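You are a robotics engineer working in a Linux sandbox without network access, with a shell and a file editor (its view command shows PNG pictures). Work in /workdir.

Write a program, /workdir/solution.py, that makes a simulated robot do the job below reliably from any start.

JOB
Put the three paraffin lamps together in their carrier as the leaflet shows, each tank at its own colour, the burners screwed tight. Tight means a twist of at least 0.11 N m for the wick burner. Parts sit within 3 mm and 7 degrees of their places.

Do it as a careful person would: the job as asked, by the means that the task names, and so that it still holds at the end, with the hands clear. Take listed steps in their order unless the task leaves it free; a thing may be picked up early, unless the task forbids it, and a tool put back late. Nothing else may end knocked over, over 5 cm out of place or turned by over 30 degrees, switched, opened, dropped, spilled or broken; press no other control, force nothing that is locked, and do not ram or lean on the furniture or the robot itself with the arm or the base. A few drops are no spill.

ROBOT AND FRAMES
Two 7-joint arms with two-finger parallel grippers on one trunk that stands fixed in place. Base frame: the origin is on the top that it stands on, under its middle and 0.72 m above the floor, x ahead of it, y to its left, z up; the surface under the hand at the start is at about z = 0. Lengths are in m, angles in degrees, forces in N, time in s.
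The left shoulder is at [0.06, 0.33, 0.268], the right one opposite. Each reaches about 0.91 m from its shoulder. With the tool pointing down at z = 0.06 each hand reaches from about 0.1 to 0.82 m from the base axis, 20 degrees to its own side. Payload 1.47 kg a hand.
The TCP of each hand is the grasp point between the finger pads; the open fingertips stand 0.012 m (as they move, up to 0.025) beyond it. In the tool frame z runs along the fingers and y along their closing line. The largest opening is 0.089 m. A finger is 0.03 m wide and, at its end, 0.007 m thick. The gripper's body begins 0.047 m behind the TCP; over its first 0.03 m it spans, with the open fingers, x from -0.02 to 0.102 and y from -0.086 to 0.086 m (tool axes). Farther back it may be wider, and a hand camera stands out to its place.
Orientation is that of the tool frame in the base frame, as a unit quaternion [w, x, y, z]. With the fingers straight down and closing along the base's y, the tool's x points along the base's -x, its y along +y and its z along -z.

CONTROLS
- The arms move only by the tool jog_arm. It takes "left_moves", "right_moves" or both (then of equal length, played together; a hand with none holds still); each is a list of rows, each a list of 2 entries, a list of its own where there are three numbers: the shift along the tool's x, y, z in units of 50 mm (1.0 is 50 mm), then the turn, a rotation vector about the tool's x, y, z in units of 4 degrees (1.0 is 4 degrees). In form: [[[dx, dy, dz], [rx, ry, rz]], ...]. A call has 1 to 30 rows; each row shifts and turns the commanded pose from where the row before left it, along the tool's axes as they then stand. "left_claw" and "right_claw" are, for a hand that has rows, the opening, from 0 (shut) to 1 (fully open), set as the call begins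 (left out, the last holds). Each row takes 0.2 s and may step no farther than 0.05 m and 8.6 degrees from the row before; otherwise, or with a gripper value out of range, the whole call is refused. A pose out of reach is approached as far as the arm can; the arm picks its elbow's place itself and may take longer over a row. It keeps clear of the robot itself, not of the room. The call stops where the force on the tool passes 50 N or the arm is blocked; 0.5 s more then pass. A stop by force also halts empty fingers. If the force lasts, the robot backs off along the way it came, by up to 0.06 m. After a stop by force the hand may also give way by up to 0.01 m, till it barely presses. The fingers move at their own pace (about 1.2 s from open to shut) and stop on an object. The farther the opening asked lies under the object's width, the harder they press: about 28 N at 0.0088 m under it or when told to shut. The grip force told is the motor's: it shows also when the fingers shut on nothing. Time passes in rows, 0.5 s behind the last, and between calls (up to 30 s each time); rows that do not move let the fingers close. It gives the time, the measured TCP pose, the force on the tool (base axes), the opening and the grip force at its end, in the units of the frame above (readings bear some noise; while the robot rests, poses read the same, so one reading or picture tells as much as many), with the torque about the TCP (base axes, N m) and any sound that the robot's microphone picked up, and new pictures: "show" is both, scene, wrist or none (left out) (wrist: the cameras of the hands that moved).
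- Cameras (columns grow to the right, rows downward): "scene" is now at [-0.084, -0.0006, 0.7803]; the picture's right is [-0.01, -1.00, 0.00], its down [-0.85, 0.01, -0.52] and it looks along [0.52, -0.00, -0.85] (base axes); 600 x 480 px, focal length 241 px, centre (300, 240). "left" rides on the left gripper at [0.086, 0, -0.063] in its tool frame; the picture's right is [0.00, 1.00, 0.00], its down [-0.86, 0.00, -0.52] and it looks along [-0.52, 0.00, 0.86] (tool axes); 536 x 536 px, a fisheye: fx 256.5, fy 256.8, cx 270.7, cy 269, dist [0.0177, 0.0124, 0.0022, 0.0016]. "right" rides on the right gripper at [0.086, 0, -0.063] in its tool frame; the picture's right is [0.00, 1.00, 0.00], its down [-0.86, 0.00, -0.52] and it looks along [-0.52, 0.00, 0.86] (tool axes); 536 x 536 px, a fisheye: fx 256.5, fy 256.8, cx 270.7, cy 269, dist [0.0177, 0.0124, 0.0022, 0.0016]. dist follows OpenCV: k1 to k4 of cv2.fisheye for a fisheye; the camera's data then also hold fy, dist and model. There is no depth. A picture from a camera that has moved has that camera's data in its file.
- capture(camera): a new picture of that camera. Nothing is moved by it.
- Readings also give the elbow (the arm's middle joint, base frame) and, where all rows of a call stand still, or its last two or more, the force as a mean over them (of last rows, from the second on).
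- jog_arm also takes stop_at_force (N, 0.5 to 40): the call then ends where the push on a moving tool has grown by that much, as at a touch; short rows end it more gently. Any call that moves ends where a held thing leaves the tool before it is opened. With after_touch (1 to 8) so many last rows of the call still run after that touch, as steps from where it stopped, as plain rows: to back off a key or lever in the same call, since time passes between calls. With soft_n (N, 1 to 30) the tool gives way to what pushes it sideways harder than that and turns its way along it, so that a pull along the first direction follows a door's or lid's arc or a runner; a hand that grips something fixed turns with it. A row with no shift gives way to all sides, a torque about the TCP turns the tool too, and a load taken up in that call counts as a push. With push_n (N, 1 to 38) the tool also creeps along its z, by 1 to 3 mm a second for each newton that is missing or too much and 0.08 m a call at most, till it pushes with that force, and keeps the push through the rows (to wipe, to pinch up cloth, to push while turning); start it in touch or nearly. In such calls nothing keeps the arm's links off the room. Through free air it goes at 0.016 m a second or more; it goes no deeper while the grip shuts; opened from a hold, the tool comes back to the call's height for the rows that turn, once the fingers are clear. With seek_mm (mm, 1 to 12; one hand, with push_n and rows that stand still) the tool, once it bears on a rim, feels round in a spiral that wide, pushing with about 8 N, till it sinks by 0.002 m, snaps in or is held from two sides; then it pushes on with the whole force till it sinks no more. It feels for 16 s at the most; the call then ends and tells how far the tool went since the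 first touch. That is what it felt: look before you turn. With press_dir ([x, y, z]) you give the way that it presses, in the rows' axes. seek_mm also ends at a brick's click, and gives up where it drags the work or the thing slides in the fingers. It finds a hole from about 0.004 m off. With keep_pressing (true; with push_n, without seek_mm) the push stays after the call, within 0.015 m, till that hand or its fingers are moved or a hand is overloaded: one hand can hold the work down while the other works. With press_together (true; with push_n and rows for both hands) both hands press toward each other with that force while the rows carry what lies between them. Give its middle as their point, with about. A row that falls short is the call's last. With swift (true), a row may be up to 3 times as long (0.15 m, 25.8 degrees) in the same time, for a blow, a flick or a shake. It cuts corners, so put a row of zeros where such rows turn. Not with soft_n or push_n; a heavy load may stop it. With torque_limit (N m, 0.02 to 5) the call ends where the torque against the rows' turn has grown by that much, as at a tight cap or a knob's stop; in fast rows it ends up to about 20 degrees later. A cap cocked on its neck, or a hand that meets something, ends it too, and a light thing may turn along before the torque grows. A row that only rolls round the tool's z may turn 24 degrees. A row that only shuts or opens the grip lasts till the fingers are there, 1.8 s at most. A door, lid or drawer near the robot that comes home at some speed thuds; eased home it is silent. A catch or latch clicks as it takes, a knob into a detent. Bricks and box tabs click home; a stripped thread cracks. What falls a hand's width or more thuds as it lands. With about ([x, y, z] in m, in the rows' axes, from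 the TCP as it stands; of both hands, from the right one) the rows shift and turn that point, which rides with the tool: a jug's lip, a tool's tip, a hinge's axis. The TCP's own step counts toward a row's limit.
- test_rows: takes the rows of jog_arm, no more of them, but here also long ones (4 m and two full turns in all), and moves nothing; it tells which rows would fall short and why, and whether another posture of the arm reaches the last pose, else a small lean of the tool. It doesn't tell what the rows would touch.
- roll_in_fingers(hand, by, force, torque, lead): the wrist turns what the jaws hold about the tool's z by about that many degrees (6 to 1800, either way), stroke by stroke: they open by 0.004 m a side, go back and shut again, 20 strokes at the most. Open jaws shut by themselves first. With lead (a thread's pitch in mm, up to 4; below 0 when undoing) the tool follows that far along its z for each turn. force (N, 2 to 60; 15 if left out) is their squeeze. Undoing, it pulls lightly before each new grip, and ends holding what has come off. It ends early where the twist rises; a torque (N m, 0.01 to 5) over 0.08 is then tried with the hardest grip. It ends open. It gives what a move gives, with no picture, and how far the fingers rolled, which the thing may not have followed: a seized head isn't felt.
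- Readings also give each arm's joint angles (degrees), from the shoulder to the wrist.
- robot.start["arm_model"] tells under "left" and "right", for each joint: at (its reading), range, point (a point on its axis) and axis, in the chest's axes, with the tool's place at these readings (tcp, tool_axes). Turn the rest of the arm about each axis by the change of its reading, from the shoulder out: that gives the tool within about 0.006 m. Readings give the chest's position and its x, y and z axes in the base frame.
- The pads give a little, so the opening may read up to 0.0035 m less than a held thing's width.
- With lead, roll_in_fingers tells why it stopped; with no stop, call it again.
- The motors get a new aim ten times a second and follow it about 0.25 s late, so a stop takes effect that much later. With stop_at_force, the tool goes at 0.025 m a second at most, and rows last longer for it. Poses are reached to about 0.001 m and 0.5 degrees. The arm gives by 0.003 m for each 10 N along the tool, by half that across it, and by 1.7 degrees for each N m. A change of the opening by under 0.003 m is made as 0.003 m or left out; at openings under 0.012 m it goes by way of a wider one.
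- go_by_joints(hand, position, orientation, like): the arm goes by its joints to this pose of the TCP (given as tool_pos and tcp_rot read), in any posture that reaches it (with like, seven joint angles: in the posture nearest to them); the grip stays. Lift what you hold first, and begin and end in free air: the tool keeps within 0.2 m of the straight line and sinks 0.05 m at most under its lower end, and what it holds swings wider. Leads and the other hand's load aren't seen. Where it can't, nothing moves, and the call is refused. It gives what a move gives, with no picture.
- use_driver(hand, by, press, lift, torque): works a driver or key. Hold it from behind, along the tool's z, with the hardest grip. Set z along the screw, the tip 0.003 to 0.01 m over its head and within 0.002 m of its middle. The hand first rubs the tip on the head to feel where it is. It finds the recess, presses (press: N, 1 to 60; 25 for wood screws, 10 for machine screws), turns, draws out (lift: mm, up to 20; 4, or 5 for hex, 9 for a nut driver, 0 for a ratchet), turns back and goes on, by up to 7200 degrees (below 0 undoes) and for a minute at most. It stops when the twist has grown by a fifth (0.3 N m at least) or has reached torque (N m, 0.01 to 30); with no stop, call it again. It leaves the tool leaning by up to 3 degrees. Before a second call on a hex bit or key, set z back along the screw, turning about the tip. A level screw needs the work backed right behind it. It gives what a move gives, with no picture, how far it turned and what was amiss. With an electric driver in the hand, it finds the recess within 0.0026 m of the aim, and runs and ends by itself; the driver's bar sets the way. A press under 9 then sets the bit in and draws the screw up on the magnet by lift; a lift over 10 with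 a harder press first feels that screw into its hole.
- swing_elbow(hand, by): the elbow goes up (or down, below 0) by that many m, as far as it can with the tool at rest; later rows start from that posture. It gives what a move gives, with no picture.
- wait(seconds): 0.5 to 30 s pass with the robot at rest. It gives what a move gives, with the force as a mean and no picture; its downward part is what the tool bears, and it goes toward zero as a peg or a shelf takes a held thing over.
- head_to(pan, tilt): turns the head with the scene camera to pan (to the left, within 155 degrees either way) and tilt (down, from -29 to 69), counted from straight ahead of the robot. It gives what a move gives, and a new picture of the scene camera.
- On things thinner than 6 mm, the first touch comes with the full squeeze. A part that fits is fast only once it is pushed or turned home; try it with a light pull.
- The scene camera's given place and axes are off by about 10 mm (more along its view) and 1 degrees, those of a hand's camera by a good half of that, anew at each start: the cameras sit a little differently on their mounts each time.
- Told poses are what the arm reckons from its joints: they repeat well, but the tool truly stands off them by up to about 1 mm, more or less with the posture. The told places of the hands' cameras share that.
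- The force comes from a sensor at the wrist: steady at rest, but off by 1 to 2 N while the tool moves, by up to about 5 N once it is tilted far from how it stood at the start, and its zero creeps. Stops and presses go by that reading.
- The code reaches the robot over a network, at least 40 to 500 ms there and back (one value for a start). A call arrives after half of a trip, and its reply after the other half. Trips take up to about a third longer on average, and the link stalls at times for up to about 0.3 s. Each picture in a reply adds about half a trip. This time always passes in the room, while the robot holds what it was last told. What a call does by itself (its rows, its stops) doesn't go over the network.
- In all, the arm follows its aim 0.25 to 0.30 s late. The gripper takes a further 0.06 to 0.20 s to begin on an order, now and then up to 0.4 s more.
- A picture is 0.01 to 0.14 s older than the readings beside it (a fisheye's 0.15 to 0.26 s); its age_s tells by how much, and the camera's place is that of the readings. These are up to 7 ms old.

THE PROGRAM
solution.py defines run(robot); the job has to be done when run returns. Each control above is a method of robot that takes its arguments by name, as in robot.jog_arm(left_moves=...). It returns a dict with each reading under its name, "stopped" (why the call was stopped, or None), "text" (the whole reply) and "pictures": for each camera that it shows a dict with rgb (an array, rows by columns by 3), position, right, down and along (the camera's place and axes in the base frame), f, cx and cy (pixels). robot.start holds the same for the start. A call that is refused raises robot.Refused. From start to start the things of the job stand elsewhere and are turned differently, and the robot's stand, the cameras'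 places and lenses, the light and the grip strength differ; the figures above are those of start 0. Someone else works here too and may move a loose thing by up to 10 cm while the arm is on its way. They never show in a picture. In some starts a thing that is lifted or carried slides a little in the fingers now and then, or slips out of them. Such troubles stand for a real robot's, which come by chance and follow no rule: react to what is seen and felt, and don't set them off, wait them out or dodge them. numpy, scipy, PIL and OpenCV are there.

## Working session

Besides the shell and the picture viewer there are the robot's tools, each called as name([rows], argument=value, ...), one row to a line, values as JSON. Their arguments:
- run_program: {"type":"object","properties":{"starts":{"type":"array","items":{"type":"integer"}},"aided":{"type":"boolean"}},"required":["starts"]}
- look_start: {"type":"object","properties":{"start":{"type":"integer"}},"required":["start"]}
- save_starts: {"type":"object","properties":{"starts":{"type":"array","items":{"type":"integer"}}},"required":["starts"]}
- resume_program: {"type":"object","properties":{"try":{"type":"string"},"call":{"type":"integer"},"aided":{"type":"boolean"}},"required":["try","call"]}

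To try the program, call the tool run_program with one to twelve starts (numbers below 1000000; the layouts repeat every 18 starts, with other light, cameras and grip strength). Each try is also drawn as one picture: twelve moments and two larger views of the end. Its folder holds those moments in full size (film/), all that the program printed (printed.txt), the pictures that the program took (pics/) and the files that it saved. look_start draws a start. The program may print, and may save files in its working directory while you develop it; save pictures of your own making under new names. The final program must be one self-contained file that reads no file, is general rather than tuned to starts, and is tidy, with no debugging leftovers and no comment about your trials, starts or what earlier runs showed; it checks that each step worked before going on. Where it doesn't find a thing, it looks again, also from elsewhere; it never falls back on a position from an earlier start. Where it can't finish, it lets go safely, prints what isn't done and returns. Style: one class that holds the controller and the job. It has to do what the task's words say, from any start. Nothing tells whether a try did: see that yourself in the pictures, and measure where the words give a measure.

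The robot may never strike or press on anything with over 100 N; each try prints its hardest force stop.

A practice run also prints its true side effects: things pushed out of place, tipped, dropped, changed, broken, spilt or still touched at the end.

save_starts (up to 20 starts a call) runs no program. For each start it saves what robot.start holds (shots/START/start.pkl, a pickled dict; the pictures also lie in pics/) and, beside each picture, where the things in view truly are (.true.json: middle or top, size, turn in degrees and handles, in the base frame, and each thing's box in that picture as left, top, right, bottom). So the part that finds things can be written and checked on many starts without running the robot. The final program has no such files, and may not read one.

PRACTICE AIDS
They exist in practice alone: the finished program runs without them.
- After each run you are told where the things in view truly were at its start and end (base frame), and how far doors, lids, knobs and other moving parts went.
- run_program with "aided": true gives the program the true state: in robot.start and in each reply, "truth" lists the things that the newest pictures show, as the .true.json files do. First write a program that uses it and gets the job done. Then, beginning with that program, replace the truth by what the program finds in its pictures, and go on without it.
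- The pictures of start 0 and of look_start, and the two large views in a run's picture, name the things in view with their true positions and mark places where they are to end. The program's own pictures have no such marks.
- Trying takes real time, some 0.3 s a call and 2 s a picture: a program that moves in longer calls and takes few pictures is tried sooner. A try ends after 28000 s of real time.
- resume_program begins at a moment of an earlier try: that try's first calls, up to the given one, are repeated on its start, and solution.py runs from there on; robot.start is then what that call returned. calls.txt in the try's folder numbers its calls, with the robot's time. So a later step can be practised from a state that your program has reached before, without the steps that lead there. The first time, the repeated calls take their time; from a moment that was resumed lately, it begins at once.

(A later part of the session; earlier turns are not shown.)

```bash
cd /workdir; cat src/e_job.py src/f_plan.py
```

```text
    # Looking around

    def look(self, hand, opening=None):
        """A view from where the hand is, once it has come to rest."""
        reply = self.set_opening(hand, 0 if self.held[hand] else opening, show="wrist")
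        view = self.make_view(hand, reply["pictures"][hand])
        if self.held[hand]:
            self.held[hand].pose = view.tool @ self.held[hand].grip
        return view

    def look_from(self, hand, poses, penalties=0.0, margin=0.012):
        """A list with the view from the most convenient of some tool poses, empty if none can be reached."""
        return [] if self.go_to_best(hand, poses, penalties, margin) is None else [self.look(hand)]

    def look_at(self, hand, point, away, eyes):
        """The same for a view of a point, from another side than the given eyes."""
        ways = [(yaw, pitch) for yaw in range(0, 360, 30) for pitch in (0, -20, 20)]
        poses = [shift(*point) @ turn("z", yaw) @ DOWNWARD @ turn("y", pitch) @ shift(-0.01, 0, -away) for yaw, pitch in ways]
        sights = [(pose @ self.mounts[hand])[:3, 3] - point for pose in poses]
        penalties = [abs(pitch) / 10 + sum(30 * np.exp(-(angle(sight, eye - point) / 22) ** 2) for eye in eyes)
                     for sight, (_, pitch) in zip(sights, ways)]
        return self.look_from(hand, poses, np.array(penalties))

    def overlook(self, hand, offset=0.0):
        """Views of the hand's side of the table from high up."""
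        side, views = 1 if hand == "left" else -1, []
        for x, y, yaw in ((0.02, 0.3, 90), (0.25, 0.38, 0), (0.1, 0.33, -90), (-0.02, 0.42, 180)):
            station = self.room.pose @ shift(x + offset, side * (y - offset), 0.29)
            views += self.look_from(hand, [station @ turn("z", side * yaw + more) @ DOWNWARD @ turn("y", pitch)
                                           for more in (0, -30, 30) for pitch in (0, 12)], margin=0.02)
        return views

    def locate_carrier(self, hand, views):
        """Find the carrier in these views, or else from high up."""
        for y in (0.0, 0.15, -0.15, 0.3, -0.3, None):
            pose = self.find_carrier(views)
            if pose is not None:
                return level(pose)
            if y is not None:
                views = self.look_from(hand, [shift(0.25, y, 0.33) @ turn("z", yaw) @ DOWNWARD for yaw in (0, 30, -30)])
        raise Stuck("the carrier can't be found")

    def calibrate(self, hand, views):
        """Look at the carrier's strips from all sides, and refine the camera's place with these and the given views."""
        close = []
        for yaws, back in (((0, 20, -20), (0.02, 0, 0.13)), ((90, 70, 110), (0, 0, 0.11)),
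                           ((180, 150, -150), (0.04, 0, 0.11)), ((-90, -70, -110), (0, 0, 0.11))):
            close += self.look_from(hand, [self.carrier.pose @ shift(-0.043, 0, 0.028) @ turn("z", yaw) @ DOWNWARD
                                           @ shift(*-np.array(back)) for yaw in yaws])
        self.carrier.pose = self.fit(self.carrier, self.carrier.pose, close + views, [10, 10, 0.01, 0.01, 0.01, 3],
                                     (30, 20, 12, 8, 5, 3, 2, 1, 1), calibrate=hand)
        for view in views:
            self.shade(view)
        return self.likeness(self.carrier, self.carrier.pose, close) > 0.55

    def survey(self):
        """Find the carrier, calibrate both cameras on it, and find what else is on the table."""
        views = [self.make_view(hand, self.robot.start["pictures"][hand]) for hand in HANDS]
        for hand in HANDS:
            if self.tool(hand)[2, 3] < 0.32:
                self.rise(hand, 0.33 - self.tool(hand)[2, 3])
        self.room.pose = self.carrier.pose = self.locate_carrier("left", views)
        leaflet = Record(kind="leaflet", pose=self.room.pose @ shift(0.133))
        self.things += [self.room, self.carrier, leaflet]
        too_near = -0.47 - (invert(self.room.pose) @ self.tool("right"))[1, 3]
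        if too_near > 0:
            self.glide("right", shift(*too_near * self.room.pose[:3, 1]) @ self.tool("right"))
        for hand in ("right", "left"):
            told = self.mounts[hand]
            for _ in range(3):
                views += self.overlook(hand)
                views += self.look_from(hand, [self.carrier.pose @ shift(-0.043, 0, 0.028) @ turn("z", yaw) @ DOWNWARD
                                               @ turn("y", 15) @ shift(-0.03, 0, -0.27) for yaw in (0, 20, -20)])
                if self.calibrate(hand, [view for view in views if view.hand == hand]):
                    break
                self.mounts[hand], views = told, [view for view in views if view.hand != hand]
                self.carrier.pose = self.locate_carrier(hand, [])
            else:
                raise Stuck(f"the {hand} camera can't be calibrated")
            if np.linalg.norm((self.carrier.pose - self.room.pose)[:3, 3]) < 0.03:
                self.room.pose, leaflet.pose = self.carrier.pose, self.carrier.pose @ shift(0.133)
        leaflet.pose = self.best_fit(leaflet, [leaflet.pose], views, [10, 10, 0.1, 0.1, 2, 3], 15)[1]
        for board, hand in ((self.rack, "left"), (self.rail, "right")):
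            for offset in (0.05, -0.1, None):
                if self.locate_board(board, views) or offset is None:
                    break
                views += self.overlook(hand, offset)
        self.things += [self.rack, self.rail, *self.slotted_reflectors()]
        self.take_stock(views)
        self.unexplored = False

    def missing(self):
        """How many parts of each kind have no known whereabouts."""
        counts = {kind: sum(p.kind == kind for p in self.places) - sum(t.kind == kind for t in self.things) for kind in LOOKS}
        return {kind: count for kind, count in counts.items() if count > 0}

    def take_stock(self, views):
        """Note where the boards stand now, and which of the missing parts the views show."""
        for board in (self.rack, self.rail):
            self.locate_board(board, views)
        for kind, count in self.missing().items():
            self.things += self.find_parts(kind, views, 3 + count)[:count]

    def forget(self, part):
        self.things = [thing for thing in self.things if thing is not part]

    def search(self, hand, around=None):
        """Look for the missing parts: around a point first, then over the whole table."""
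        views, self.unexplored = [], True
        for _ in range(0 if around is None else 4):
            views += self.look_at(hand, np.r_[around[:2], 0.02], 0.2, [view.pose[:3, 3] for view in views])
            if len(views) > 1:
                self.take_stock(views)
            if not self.missing():
                break
        for looker, offset in itertools.product((hand, OTHER[hand]), (0.05, -0.1)):
            if self.missing():
                views = views[-4:] + self.overlook(looker, offset)
                self.take_stock(views)
        self.unexplored = False

    def loose_parts(self):
        taken = [place.part for place in self.places] + list(self.held.values())
        return [thing for thing in self.things if thing.kind in LOOKS and not any(thing is part for part in taken)]

    def has_gone(self, thing, view):
        pose = self.fit(thing, thing.pose, [view], [3, 3, 1, 2, 2, 3], (5, 3, 2))
        return self.likeness(thing, pose, [view], missed=0, granted=20) < 0.3

    def inspect(self, part, views):
        """Measure a part in close views and check on its neighbours. What is no longer in its place is looked for."""
        spot, slotted = middle(part), part.kind == "reflector" and tilt(part.pose) < 10
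        if slotted:
            self.identify_in_slot(part, views)
        else:
            self.identify(part, [part.pose, *resting_poses(part.kind, spot[:2], self.ground(spot))], views)
        there = part.likeness > 0.8 * LOOKS[part.kind].enough and (slotted or not self.has_gone(part, views[-1]))
        gone = [other for other in self.loose_parts() if other is not part and other.kind != "reflector"
                and np.linalg.norm(middle(other) - spot) < 0.17 and self.has_gone(other, views[-1])]
        for thing in gone + ([] if there else [part]):
            self.forget(thing)
            self.phantoms.append(thing)
        if gone or not there:
            self.search(views[-1].hand, middle(gone[0]) if there else spot)
        return there and not gone

    # Seats

    def place(self, step, paint):
        return next(place for place in self.places if (place.step, place.paint) == (step, paint))

    def base(self, place):
        return self.carrier if place.step == "tank" else self.place("tank", place.paint).part

    def seat(self, place):
        return level(self.base(place).pose) @ shift(y=POCKETS[place.paint] * (place.step == "tank")) @ STEPS[place.step].seat

    def relocate(self, thing, pose):
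        """Note a thing's new pose, and with it that of all that sits on it."""
        for place in self.places:
            if place.part and self.base(place) is thing:
                self.relocate(place.part, pose @ invert(thing.pose) @ place.part.pose)
        thing.pose = pose

    def measure_base(self, place, view):
        """Refine where the seat's base stands. Tells whether it is about where it was."""
        if self.has_gone(self.carrier, view):
            self.relocate(self.carrier, self.locate_carrier(view.hand, [view]))
            return False
        base = self.base(place)
        self.relocate(base, self.fit(base, base.pose, [view], [2, 2, 0.05, 0.01, 0.01, 1], (5, 3, 2, 1.5, 1, 1)))
        return True

    # Planning

    def hands_for(self, part):
        """Both hands, the nearer one first unless only the other is at work."""
        leftward = middle(part)[1] - self.room.pose[1, 3] + 0.15 * (int(self.is_parked("right")) - int(self.is_parked("left")))
        return HANDS if leftward > 0 else HANDS[::-1]

    def rate_taking(self, hand, part, tools, width):
        """The postures in which to hover before taking a part at each of these tool poses, and the costs."""
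        paths = [[tool @ shift(z=-HOVER), tool @ shift(z=-0.02), tool, shift(z=0.05) @ tool] for tool in tools]
        balls = np.vstack([gripper_balls(width + SPARE), gripper_balls(width)])
        postures, costs = self.rate(hand, paths, balls, self.surroundings(hand, [part]))
        for miss in self.misses:
            costs += 6 * np.exp(-np.sum(((np.array(tools) - miss) * [3, 3, 3, 30]) ** 2, (1, 2)))
        return postures[:, 0], costs

    def rate_setting(self, hand, part, grip, width, goals, entry):
        """The same for setting a held part down at each goal and each of its spins, with the tool poses."""
        tools = [goal @ spin @ grip for goal in goals for spin in spins(part.kind)]
        balls = np.vstack([gripper_balls(width + SPARE), gripper_balls(width)])
        paths = [[shift(z=entry + 0.02) @ tool, shift(z=0.003 * (tilt(goals[0]) > 45)) @ tool] for tool in tools]
        postures, costs = self.rate(hand, paths, balls, self.surroundings(hand, [part]), 0.0005)
        return postures[:, 0], costs, tools

    def stopovers(self, hand, part, lean):
        """Resting poses with this lean, on the bare table near a part, from which the hand can take it more easily."""
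        spots = FLOOR_PLAN[::14, ::14].reshape(-1, 2)
        over = np.c_[spots, np.full(len(spots), 0.065)]
        room, reach = distance(over, self.solids([part, self.room])), np.linalg.norm(spots - self.arms[hand].points[1, :2], axis=1)
        costs = np.linalg.norm(spots - middle(part)[:2], axis=1) + 2 * np.abs(reach - 0.38) - 6 * room
        inside = np.all([self.on_table(over + edge) for edge in 0.08 * np.r_[np.eye(3), -np.eye(3)]], 0)
        goals = [pose for i in [i for i in np.argsort(costs) if room[i] > 0.066 and inside[i]][:6]
                 for pose in resting_poses(part.kind, spots[i], 0) if abs(tilt(pose) - lean) < 1]
        pitch, chosen = max(lean - 40, 0), []
        for way in HOLDS[family(part.kind)]:
            if goals and way.pitches[0] >= 0:
                options = [grip for signed in {pitch, -pitch} for bite in way.bites[:2]
                           for grip in grips(part.kind, way, signed, bite)[::3]]
                costs = self.rate_taking(hand, part, [goal @ grip for goal in goals for grip in options], way.width)[1]
                costs = costs.reshape(len(goals), -1).min(1)
                chosen += [goals[i] for i in np.argsort(costs)[:4] if np.isfinite(costs[i])]
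        return chosen

    def plan_with(self, hand, part, goals, final, steepest=180):
        """The cheapest way for a hand to take a part so that it can be set at one of the goals."""
        step, best, lying = STEPS[family(part.kind)], Record(cost=np.inf), tilt(part.pose) > 30
        choices = [(abs(pitch) / 12 + way.cost + (2.5 if lying else 7) * (bite != BITES[0])
                    + 3 * (part.kind == "burner" and bool(pitch or bite[1])), way, pitch, bite)
                   for way in HOLDS[family(part.kind)] for pitch in range(-140, 141, 10) for bite in way.bites
                   if abs(pitch) <= min(way.pitches[not final], steepest) and (lying or bite[0] == way.bites[0][0])]
        for penalty, way, pitch, bite in sorted(choices, key=lambda choice: choice[0]):
            if best.cost < penalty + 4.5 or not goals:
                break
            options = grips(part.kind, way, pitch, bite)
            postures, costs = self.rate_taking(hand, part, [part.pose @ grip for grip in options], way.width)
            for i in np.argsort(costs)[:1 if step.spins > 2 else 2]:
                if penalty + costs[i] + 1 < best.cost:
                    cost = penalty + costs[i] + self.rate_setting(hand, part, options[i], way.width, goals, step.entry)[1].min()
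                    if cost < best.cost:
                        best = Record(cost=cost, hand=hand, grip=options[i], way=way, pitch=pitch, goals=goals, final=final,
                                      posture=postures[i], hover=part.pose @ options[i] @ shift(z=-HOVER))
        return best

    def plan(self, part, place, hands):
        """How to take a part to its seat or, where that can't be done in one go, to a stopover. None if there is no way."""
        leans = [lean for lean in LOOKS[part.kind].tilts[:2] if lean or part.kind != "burner"]
        for lean in [None] * (place is not None) + leans:
            best = Record(cost=np.inf)
            for hand in hands:
                if best.cost > 11:
                    goals = [self.seat(place)] if lean is None else self.stopovers(hand, part, lean)
                    plan = self.plan_with(hand, part, goals, lean is None)
                    plan.cost += 3 * (hand != hands[0])
                    best = min(best, plan, key=lambda plan: plan.cost)
            if np.isfinite(best.cost):
                return best
        return None

    def plan_push(self, hand, part):
        """The cheapest stroke of a hand's shut fingers that shoves a part toward free table."""
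        centre, others, paths, penalties = middle(part), self.solids([part, self.room]), [], []
        height = max(centre[2] - 0.004, corners(part)[:, 2].min() + 0.003)
        for yaw in range(0, 360, 20):
            frame = shift(*centre[:2], height) @ turn("z", yaw)
            track = apply(frame, [(x, 0, 0.01) for x in (0, 0.015, 0.03, 0.045, 0.06)])
            room, behind = distance(track, others), apply(invert(frame), corners(part))[:, 0].min() - 0.012
            if room.min() > min(room[0] - 0.003, 0.03) and self.on_table(apply(frame, [0.13, 0, 0])):
                for back, aside, roll in itertools.product((0, 25), (0, -30, 30), (90, -90)):
                    tool = (frame @ shift(behind, 0, 0.007 * bool(aside)) @ turn("y", -back) @ turn("x", aside)
                            @ turn("z", roll) @ DOWNWARD @ shift(z=-fingertip(0)))
                    paths.append([tool @ shift(z=-HOVER), tool, shift(*0.06 * frame[:3, 0]) @ tool])
                    penalties.append((back + abs(aside)) / 20 - 100 * room[-1])
        if not paths:
            return Record(cost=np.inf)
        postures, costs = self.rate(hand, paths, gripper_balls(0), self.surroundings(hand, [part]))
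        best = np.argmin(costs + penalties)
        return Record(cost=costs[best] + penalties[best], hand=hand, posture=postures[best, 0], path=paths[best])
```

```bash
cd /workdir; cat src/g_job.py
```

```text
    # Handling

    def push_aside(self, part):
        """Shove a part that can't be taken as it lies, and find it again."""
        in_holder = tilt(part.pose) < 30 and (part.kind in ("burner", "reflector") or part.pose[2, 3] > 0.012)
        plan = min((self.plan_push(hand, part) for hand in HANDS), key=lambda plan: plan.cost)
        if in_holder or not (np.isfinite(plan.cost) and self.park(OTHER[plan.hand])):
            return
        self.set_opening(plan.hand, 0)
        if self.travel(plan.hand, plan.posture):
            if self.glide(plan.hand, *plan.path[:2], stop_at_force=6):
                self.glide(plan.hand, plan.path[2], stop_at_force=6)
            self.glide(plan.hand, self.tool(plan.hand) @ shift(z=-HOVER))
            self.forget(part)
            self.search(plan.hand, middle(part) + (plan.path[2] - plan.path[1])[:3, 3])

    def approach(self, part, place):
        """Measure a part from two sides and bring an open hand over it. Gives the plan for it, or None."""
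        hands, views = self.hands_for(part), []
        plan, target = self.plan(part, place, hands), np.r_[middle(part)[:2], corners(part)[:, 2].max()]
        if plan is None:
            for _ in range(2):
                views += self.look_at(hands[0], target, 0.12, [view.pose[:3, 3] for view in views])
            if views and not self.inspect(part, views):
                return None
            plan = self.plan(part, place, hands)
        if plan is None or part.tries > 4 and tilt(part.pose) > 30:
            near = [other for other in self.loose_parts() if other is not part and other.kind != "reflector"
                    and np.linalg.norm((middle(other) - target)[:2]) < 0.07]
            if near and place and part.tries % 2:
                return self.install(near[part.tries // 2 % len(near)], None)
            return self.push_aside(part)
        hand = plan.hand
        if not self.park(OTHER[hand]):
            return None
        views = self.look_at(hand, target, 0.07, [(plan.hover @ self.mounts[hand])[:3, 3]])
        for _ in range(3):
            if not self.travel(hand, plan.posture):
                self.misses.append(part.pose @ plan.grip)
                return None
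            views.append(self.look(hand, plan.way.width + SPARE))
            plan = self.inspect(part, views) and self.plan(part, place, (hand,))
            if not plan:
                return None
            if (np.abs(plan.posture - self.joints(hand)).max() < 0.5 and abs(self.opening(hand) - plan.way.width - SPARE) < 0.004
                    and np.linalg.norm((plan.hover - self.tool(hand))[:3, 3]) < 0.015):
                return plan
        return None

    def grasp(self, part, plan):
        """Go down on a part and shut the fingers. If they don't find it, they open and come back."""
        hand, width, goal = plan.hand, plan.way.width, part.pose @ plan.grip
        self.glide(hand, goal @ shift(z=0.01 - HOVER), shift(z=-plan.way.press) @ goal, stop_at_force=8)
        if np.linalg.norm((self.tool(hand) - goal)[:3, 3]) < 0.003 + plan.way.press:
            self.set_opening(hand, 0)
            if abs(self.opening(hand) - width) < min(0.004, 0.5 * width):
                miss = invert(self.tool(hand)) @ goal
                pitch = Rotation.from_matrix(miss[:3, :3]).as_rotvec()[1]
                part.grip = nudge([miss[0, 3], 0, miss[2, 3], 0, pitch, 0]) @ invert(plan.grip)
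                part.width, self.held[hand] = self.opening(hand), part
                return True
            self.set_opening(hand, width + SPARE)
        self.glide(hand, plan.hover)
        self.misses.append(goal)
        return False

    def is_holding(self, hand):
        """Whether the part is still between the fingers. A stop may have halted them, so then they are told again to shut."""
        if self.reading["stopped"]:
            self.set_opening(hand, 0)
        return self.opening(hand) > 0.5 * self.held[hand].width

    def has_lost(self, hand):
        """Whether the part has left the fingers. If so, it is looked for."""
        if self.is_holding(hand):
            return False
        self.forget(self.held[hand])
        self.held[hand] = None
        self.set_opening(hand, 0.06)
        self.search(hand, self.tool(hand)[:3, 3])
        return True

    def release(self, hand):
        """Open the fingers and go straight up."""
        part, self.held[hand] = self.held[hand], None
        part.pose = self.tool(hand) @ part.grip
        if self.opening(hand) < part.width + 0.006:
            self.set_opening(hand, part.width + SPARE)
        self.rise(hand, HOVER)

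    def carry(self, hand, goals, entry):
        """Take the held part to hover over one of the goals. Gives the goal that it hovers over, or None."""
        part = self.held[hand]
        foot = (self.tool(hand) @ part.grip)[2, 3]
        self.rise(hand, max(0.05, goals[0][2, 3] + entry + 0.025 - foot))
        postures, costs, tools = self.rate_setting(hand, part, invert(part.grip), part.width, goals, entry)
        for i in np.argsort(costs)[:4]:
            if self.is_holding(hand) and np.isfinite(costs[i]) and self.travel(hand, postures[i]):
                return tools[i] @ part.grip
        return None

    def measure_held(self, view):
        """Refine how the part sits in the fingers, where it may have slid or, less often, swung."""
        part, pivot = self.held[view.hand], view.tool @ shift(z=0.015)
        if part.width > 0.005:
            slid = self.fit(part, part.pose, [view], [3, 0.3, 3, 0.05, 0.4, 0.3], (7, 5, 3, 2, 1.5, 1), pivot)
            swung = [self.fit(part, pivot @ turn("y", pitch) @ invert(pivot) @ part.pose, [view], [3, 0.3, 3, 2, 6, 2],
                              (7, 5, 3, 2, 1.5, 1), pivot) for pitch in (-20, -10, 0, 10, 20)]
            fits = [(self.likeness(part, pose, [view]) - 0.12 * (pose is not slid), pose) for pose in (slid, *swung)]
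            likeness, pose = max(fits, key=lambda fit: fit[0])
            if likeness > 0.15:
                part.pose, part.grip = pose, invert(view.tool) @ pose

    def lower(self, hand, goal, entry, push):
        """Let the held part slowly down until it touches. Gives how far it then stands above the goal, or None."""
        part = self.held[hand]
        tool = goal @ invert(part.grip)
        self.glide(hand, shift(z=entry + 0.007) @ tool)
        if self.glide(hand, shift(z=entry + 0.005) @ tool, shift(z=-0.008) @ tool, step=0.0013, stop_at_force=push):
            return None
        return (self.tool(hand) @ part.grip)[2, 3] - goal[2, 3]

    def insert(self, hand, place, spin):
        """Set the held part into its seat. Whenever it lands on the rim, look again and aim a step farther along a spiral.

        The spiral is longest along the camera's line of sight, in which a picture tells least.
        """
        step, part = STEPS[place.step], self.held[hand]
        for _ in range(6):
            view = self.look(hand)
            if not (self.is_holding(hand) and self.measure_base(place, view)):
                return False
            self.measure_held(view)
            if tilt(part.pose) > 8:
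                return False
            aside = math.sqrt(place.bumps % 18) * turn("z", 137.5 * place.bumps)[:2, 0] * [0.0015, 0.0005]
            gap = self.lower(hand, shift(*level(view.tool)[:2, :2] @ aside) @ self.seat(place) @ spin, step.entry, step.push)
            if gap is not None and gap < step.slack:
                place.bumps = 0
                return self.is_holding(hand)
            place.bumps += 1
            self.rise(hand, self.seat(place)[2, 3] + step.entry + 0.015 - (self.tool(hand) @ part.grip)[2, 3])
        return False

    def screw(self, hand, place):
        """Turn the held burner until it is tight. If it binds too early it isn't on its thread, and is turned back."""
        for _ in range(4):
            reply = self.command("roll_in_fingers", hand=hand, by=1500, force=20, torque=TIGHTENING, lead=2.0)
            place.turned += reply["fingers rolled"]
            if "rose to the torque" in reply["text"]:
                if place.turned > THREAD_DEGREES:
                    return True
                self.command("roll_in_fingers", hand=hand, by=-place.turned - 90, force=20, lead=-2.0)
                place.turned = 0.0
        return False

    def is_seated(self, place, part, view):
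        """Whether a part that has been let go sits in its seat. It is measured anew if it doesn't seem to."""
        seat = self.seat(place)
        spin = max(spins(part.kind), key=lambda spin: (seat @ spin)[:3, 0] @ part.pose[:3, 0])
        part.pose = self.fit(part, seat @ spin, [view], [1.5, 1.5, 0.3, 0.5, 0.5, 1], (4, 3, 2, 1.5, 1))
        if is_at(part, seat) and not self.has_gone(part, view):
            return True
        views = [view] + self.look_at(view.hand, middle(part), 0.1, [view.pose[:3, 3]])
        return self.inspect(part, views) and self.measure_base(place, views[-1]) and is_at(part, self.seat(place))

    def finish(self, hand, place):
        """Let go of a part that has gone into its seat. A burner is screwed down first if the hand is square over it."""
        part, seat = self.held[hand], self.seat(place)
        if part.kind == "burner":
            over = invert(seat) @ self.tool(hand)
            square = np.linalg.norm(over[:2, 3]) < 0.002 and over[2, 3] < 0.066 and angle(over[:3, 2], -UP) < 2
            place.done = square and self.screw(hand, place)
        self.release(hand)
        if part.kind in ("burner", "reflector"):
            place.part, part.pose = part, seat
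            place.done = place.done or part.kind == "reflector"
        elif self.is_seated(place, part, self.look(hand)):
            place.part, place.done = part, True

    def put_down(self, hand, goals):
        """Set the held part down at one of the goals, or else right below the hand."""
        part = self.held[hand]
        goal = self.carry(hand, goals, 0.03) if goals else None
        if self.has_lost(hand):
            return
        self.measure_held(self.look(hand))
        if goal is None:
            goal = shift(z=self.ground(middle(part)) - corners(part)[:, 2].min()) @ part.pose
        self.lower(hand, goal, 0.03 if part.kind in ("burner", "reflector") else 0.005, 4)
        self.release(hand)

    # The job

    def install(self, part, place):
        """One try at bringing a part into its place, or at least nearer to that. Without a place it is set aside."""
        plan = self.approach(part, place)
        if plan is None or not self.grasp(part, plan):
            return
        hand, origin = plan.hand, part.pose
        if not plan.final:
            return self.put_down(hand, plan.goals)
        for _ in range(3):
            goal = self.carry(hand, [self.seat(place)], STEPS[place.step].entry)
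            if goal is not None and self.insert(hand, place, invert(self.seat(place)) @ goal):
                return self.finish(hand, place)
            if self.has_lost(hand):
                return
        self.put_down(hand, [origin])

    def retake(self, place):
        """Take a seated part again from above: a burner to screw it down, a reflector by its top to set it upright.

        If the fingers keep missing it, it counts as loose again.
        """
        part, is_burner = place.part, place.step == "burner"
        place.retakes += 1
        part.pose = self.seat(place) @ shift(z=0.003 if is_burner else 0.018)
        for hand in self.hands_for(part):
            plan = self.plan_with(hand, part, [part.pose], True, 0 if is_burner else 20)
            if np.isfinite(plan.cost) and self.park(OTHER[hand]) and self.travel(hand, plan.posture):
                view = self.look(hand, plan.way.width + SPARE * (1 if is_burner else 2.3))
                if self.measure_base(place, view) and self.grasp(part, plan):
                    if not is_burner:
                        self.lower(hand, part.pose, -0.003, STEPS[place.step].push)
                    self.finish(hand, place)
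                elif place.retakes > 1:
                    place.part, part.pose = None, self.seat(place)
                return

    def review_reflectors(self):
        """Look down on each reflector. One that has tipped is to be set upright, for which its chimney has to come off."""
        for place in sorted(self.places, key=lambda place: place.retakes):
            if place.step == "reflector" and place.retakes < RETAKES:
                eye, hand = self.seat(place) @ shift(z=0.25), self.hands_for(place.part)[0]
                poses = [eye @ turn("z", yaw) @ DOWNWARD @ turn("y", pitch) @ shift(*-self.mounts[hand][:3, 3])
                         for yaw in range(0, 360, 30) for pitch in (0, 20)]
                for view in self.look_from(hand, poses):
                    if self.measure_base(place, view) and not self.stands_upright(self.seat(place), view):
                        place.done = False
                        self.take_off(self.place("chimney", place.paint))

    def take_off(self, place):
        """Set a seated part aside."""
        part, place.part, place.done = place.part, None, False
        for _ in range(3):
            if any(part is other for other in self.loose_parts()) and is_at(part, self.seat(place), 0.01):
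                self.install(part, None)

    def do_step(self, step):
        """Fill the three places of a step."""
        for _ in range(18):
            places = [place for place in self.places if place.step == step and not place.done]
            pairs = [(part, place) for part in self.loose_parts() for place in places if place.kind == part.kind]
            seated = [place for place in places if place.part]
            if not places:
                return
            if seated and seated[0].retakes < RETAKES:
                self.retake(seated[0])
            elif seated:
                seated[0].done = step == "reflector"
            elif pairs:
                part, place = min(pairs, key=lambda pair: self.urgency(*pair))
                part.tries += 1
                self.install(part, place)
            else:
                self.search("left" if step in ("tank", "burner") else "right")
                if all(family(part.kind) != step for part in self.loose_parts()):
                    raise Stuck(f"a {step} can't be found")
        if any(place.step == step and not place.done for place in self.places):
            raise Stuck(f"a {step} can't be put in")

    def urgency(self, part, place):
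        """A rank for taking this part to this place next, the lowest first: tall parts, and places far from the parts."""
        if is_at(part, self.seat(place), 0.01, 20):
            return part.tries - 3
        leftward = middle(part)[1] - self.room.pose[1, 3]
        return part.tries + np.sign(leftward) * POCKETS[place.paint] - corners(part)[:, 2].max() + 0.1 * abs(leftward)

    def undone(self):
        return [place for place in self.places if not place.done]

    def run(self):
        try:
            self.survey()
            while self.undone():
                step = self.undone()[0].step
                self.do_step(step)
                if step in ("reflector", "chimney"):
                    self.review_reflectors()
        except (Stuck, self.robot.Refused) as problem:
            print("Giving up:", problem)
        for hand in HANDS:
            with contextlib.suppress(self.robot.Refused):
                if self.held[hand]:
                    self.put_down(hand, [])
                self.park(hand)
        left = [f"{place.step} of the {place.paint} lamp" for place in self.undone()]
        print("Not done: " + ", ".join(left) if left else "The three lamps are put together.")
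```

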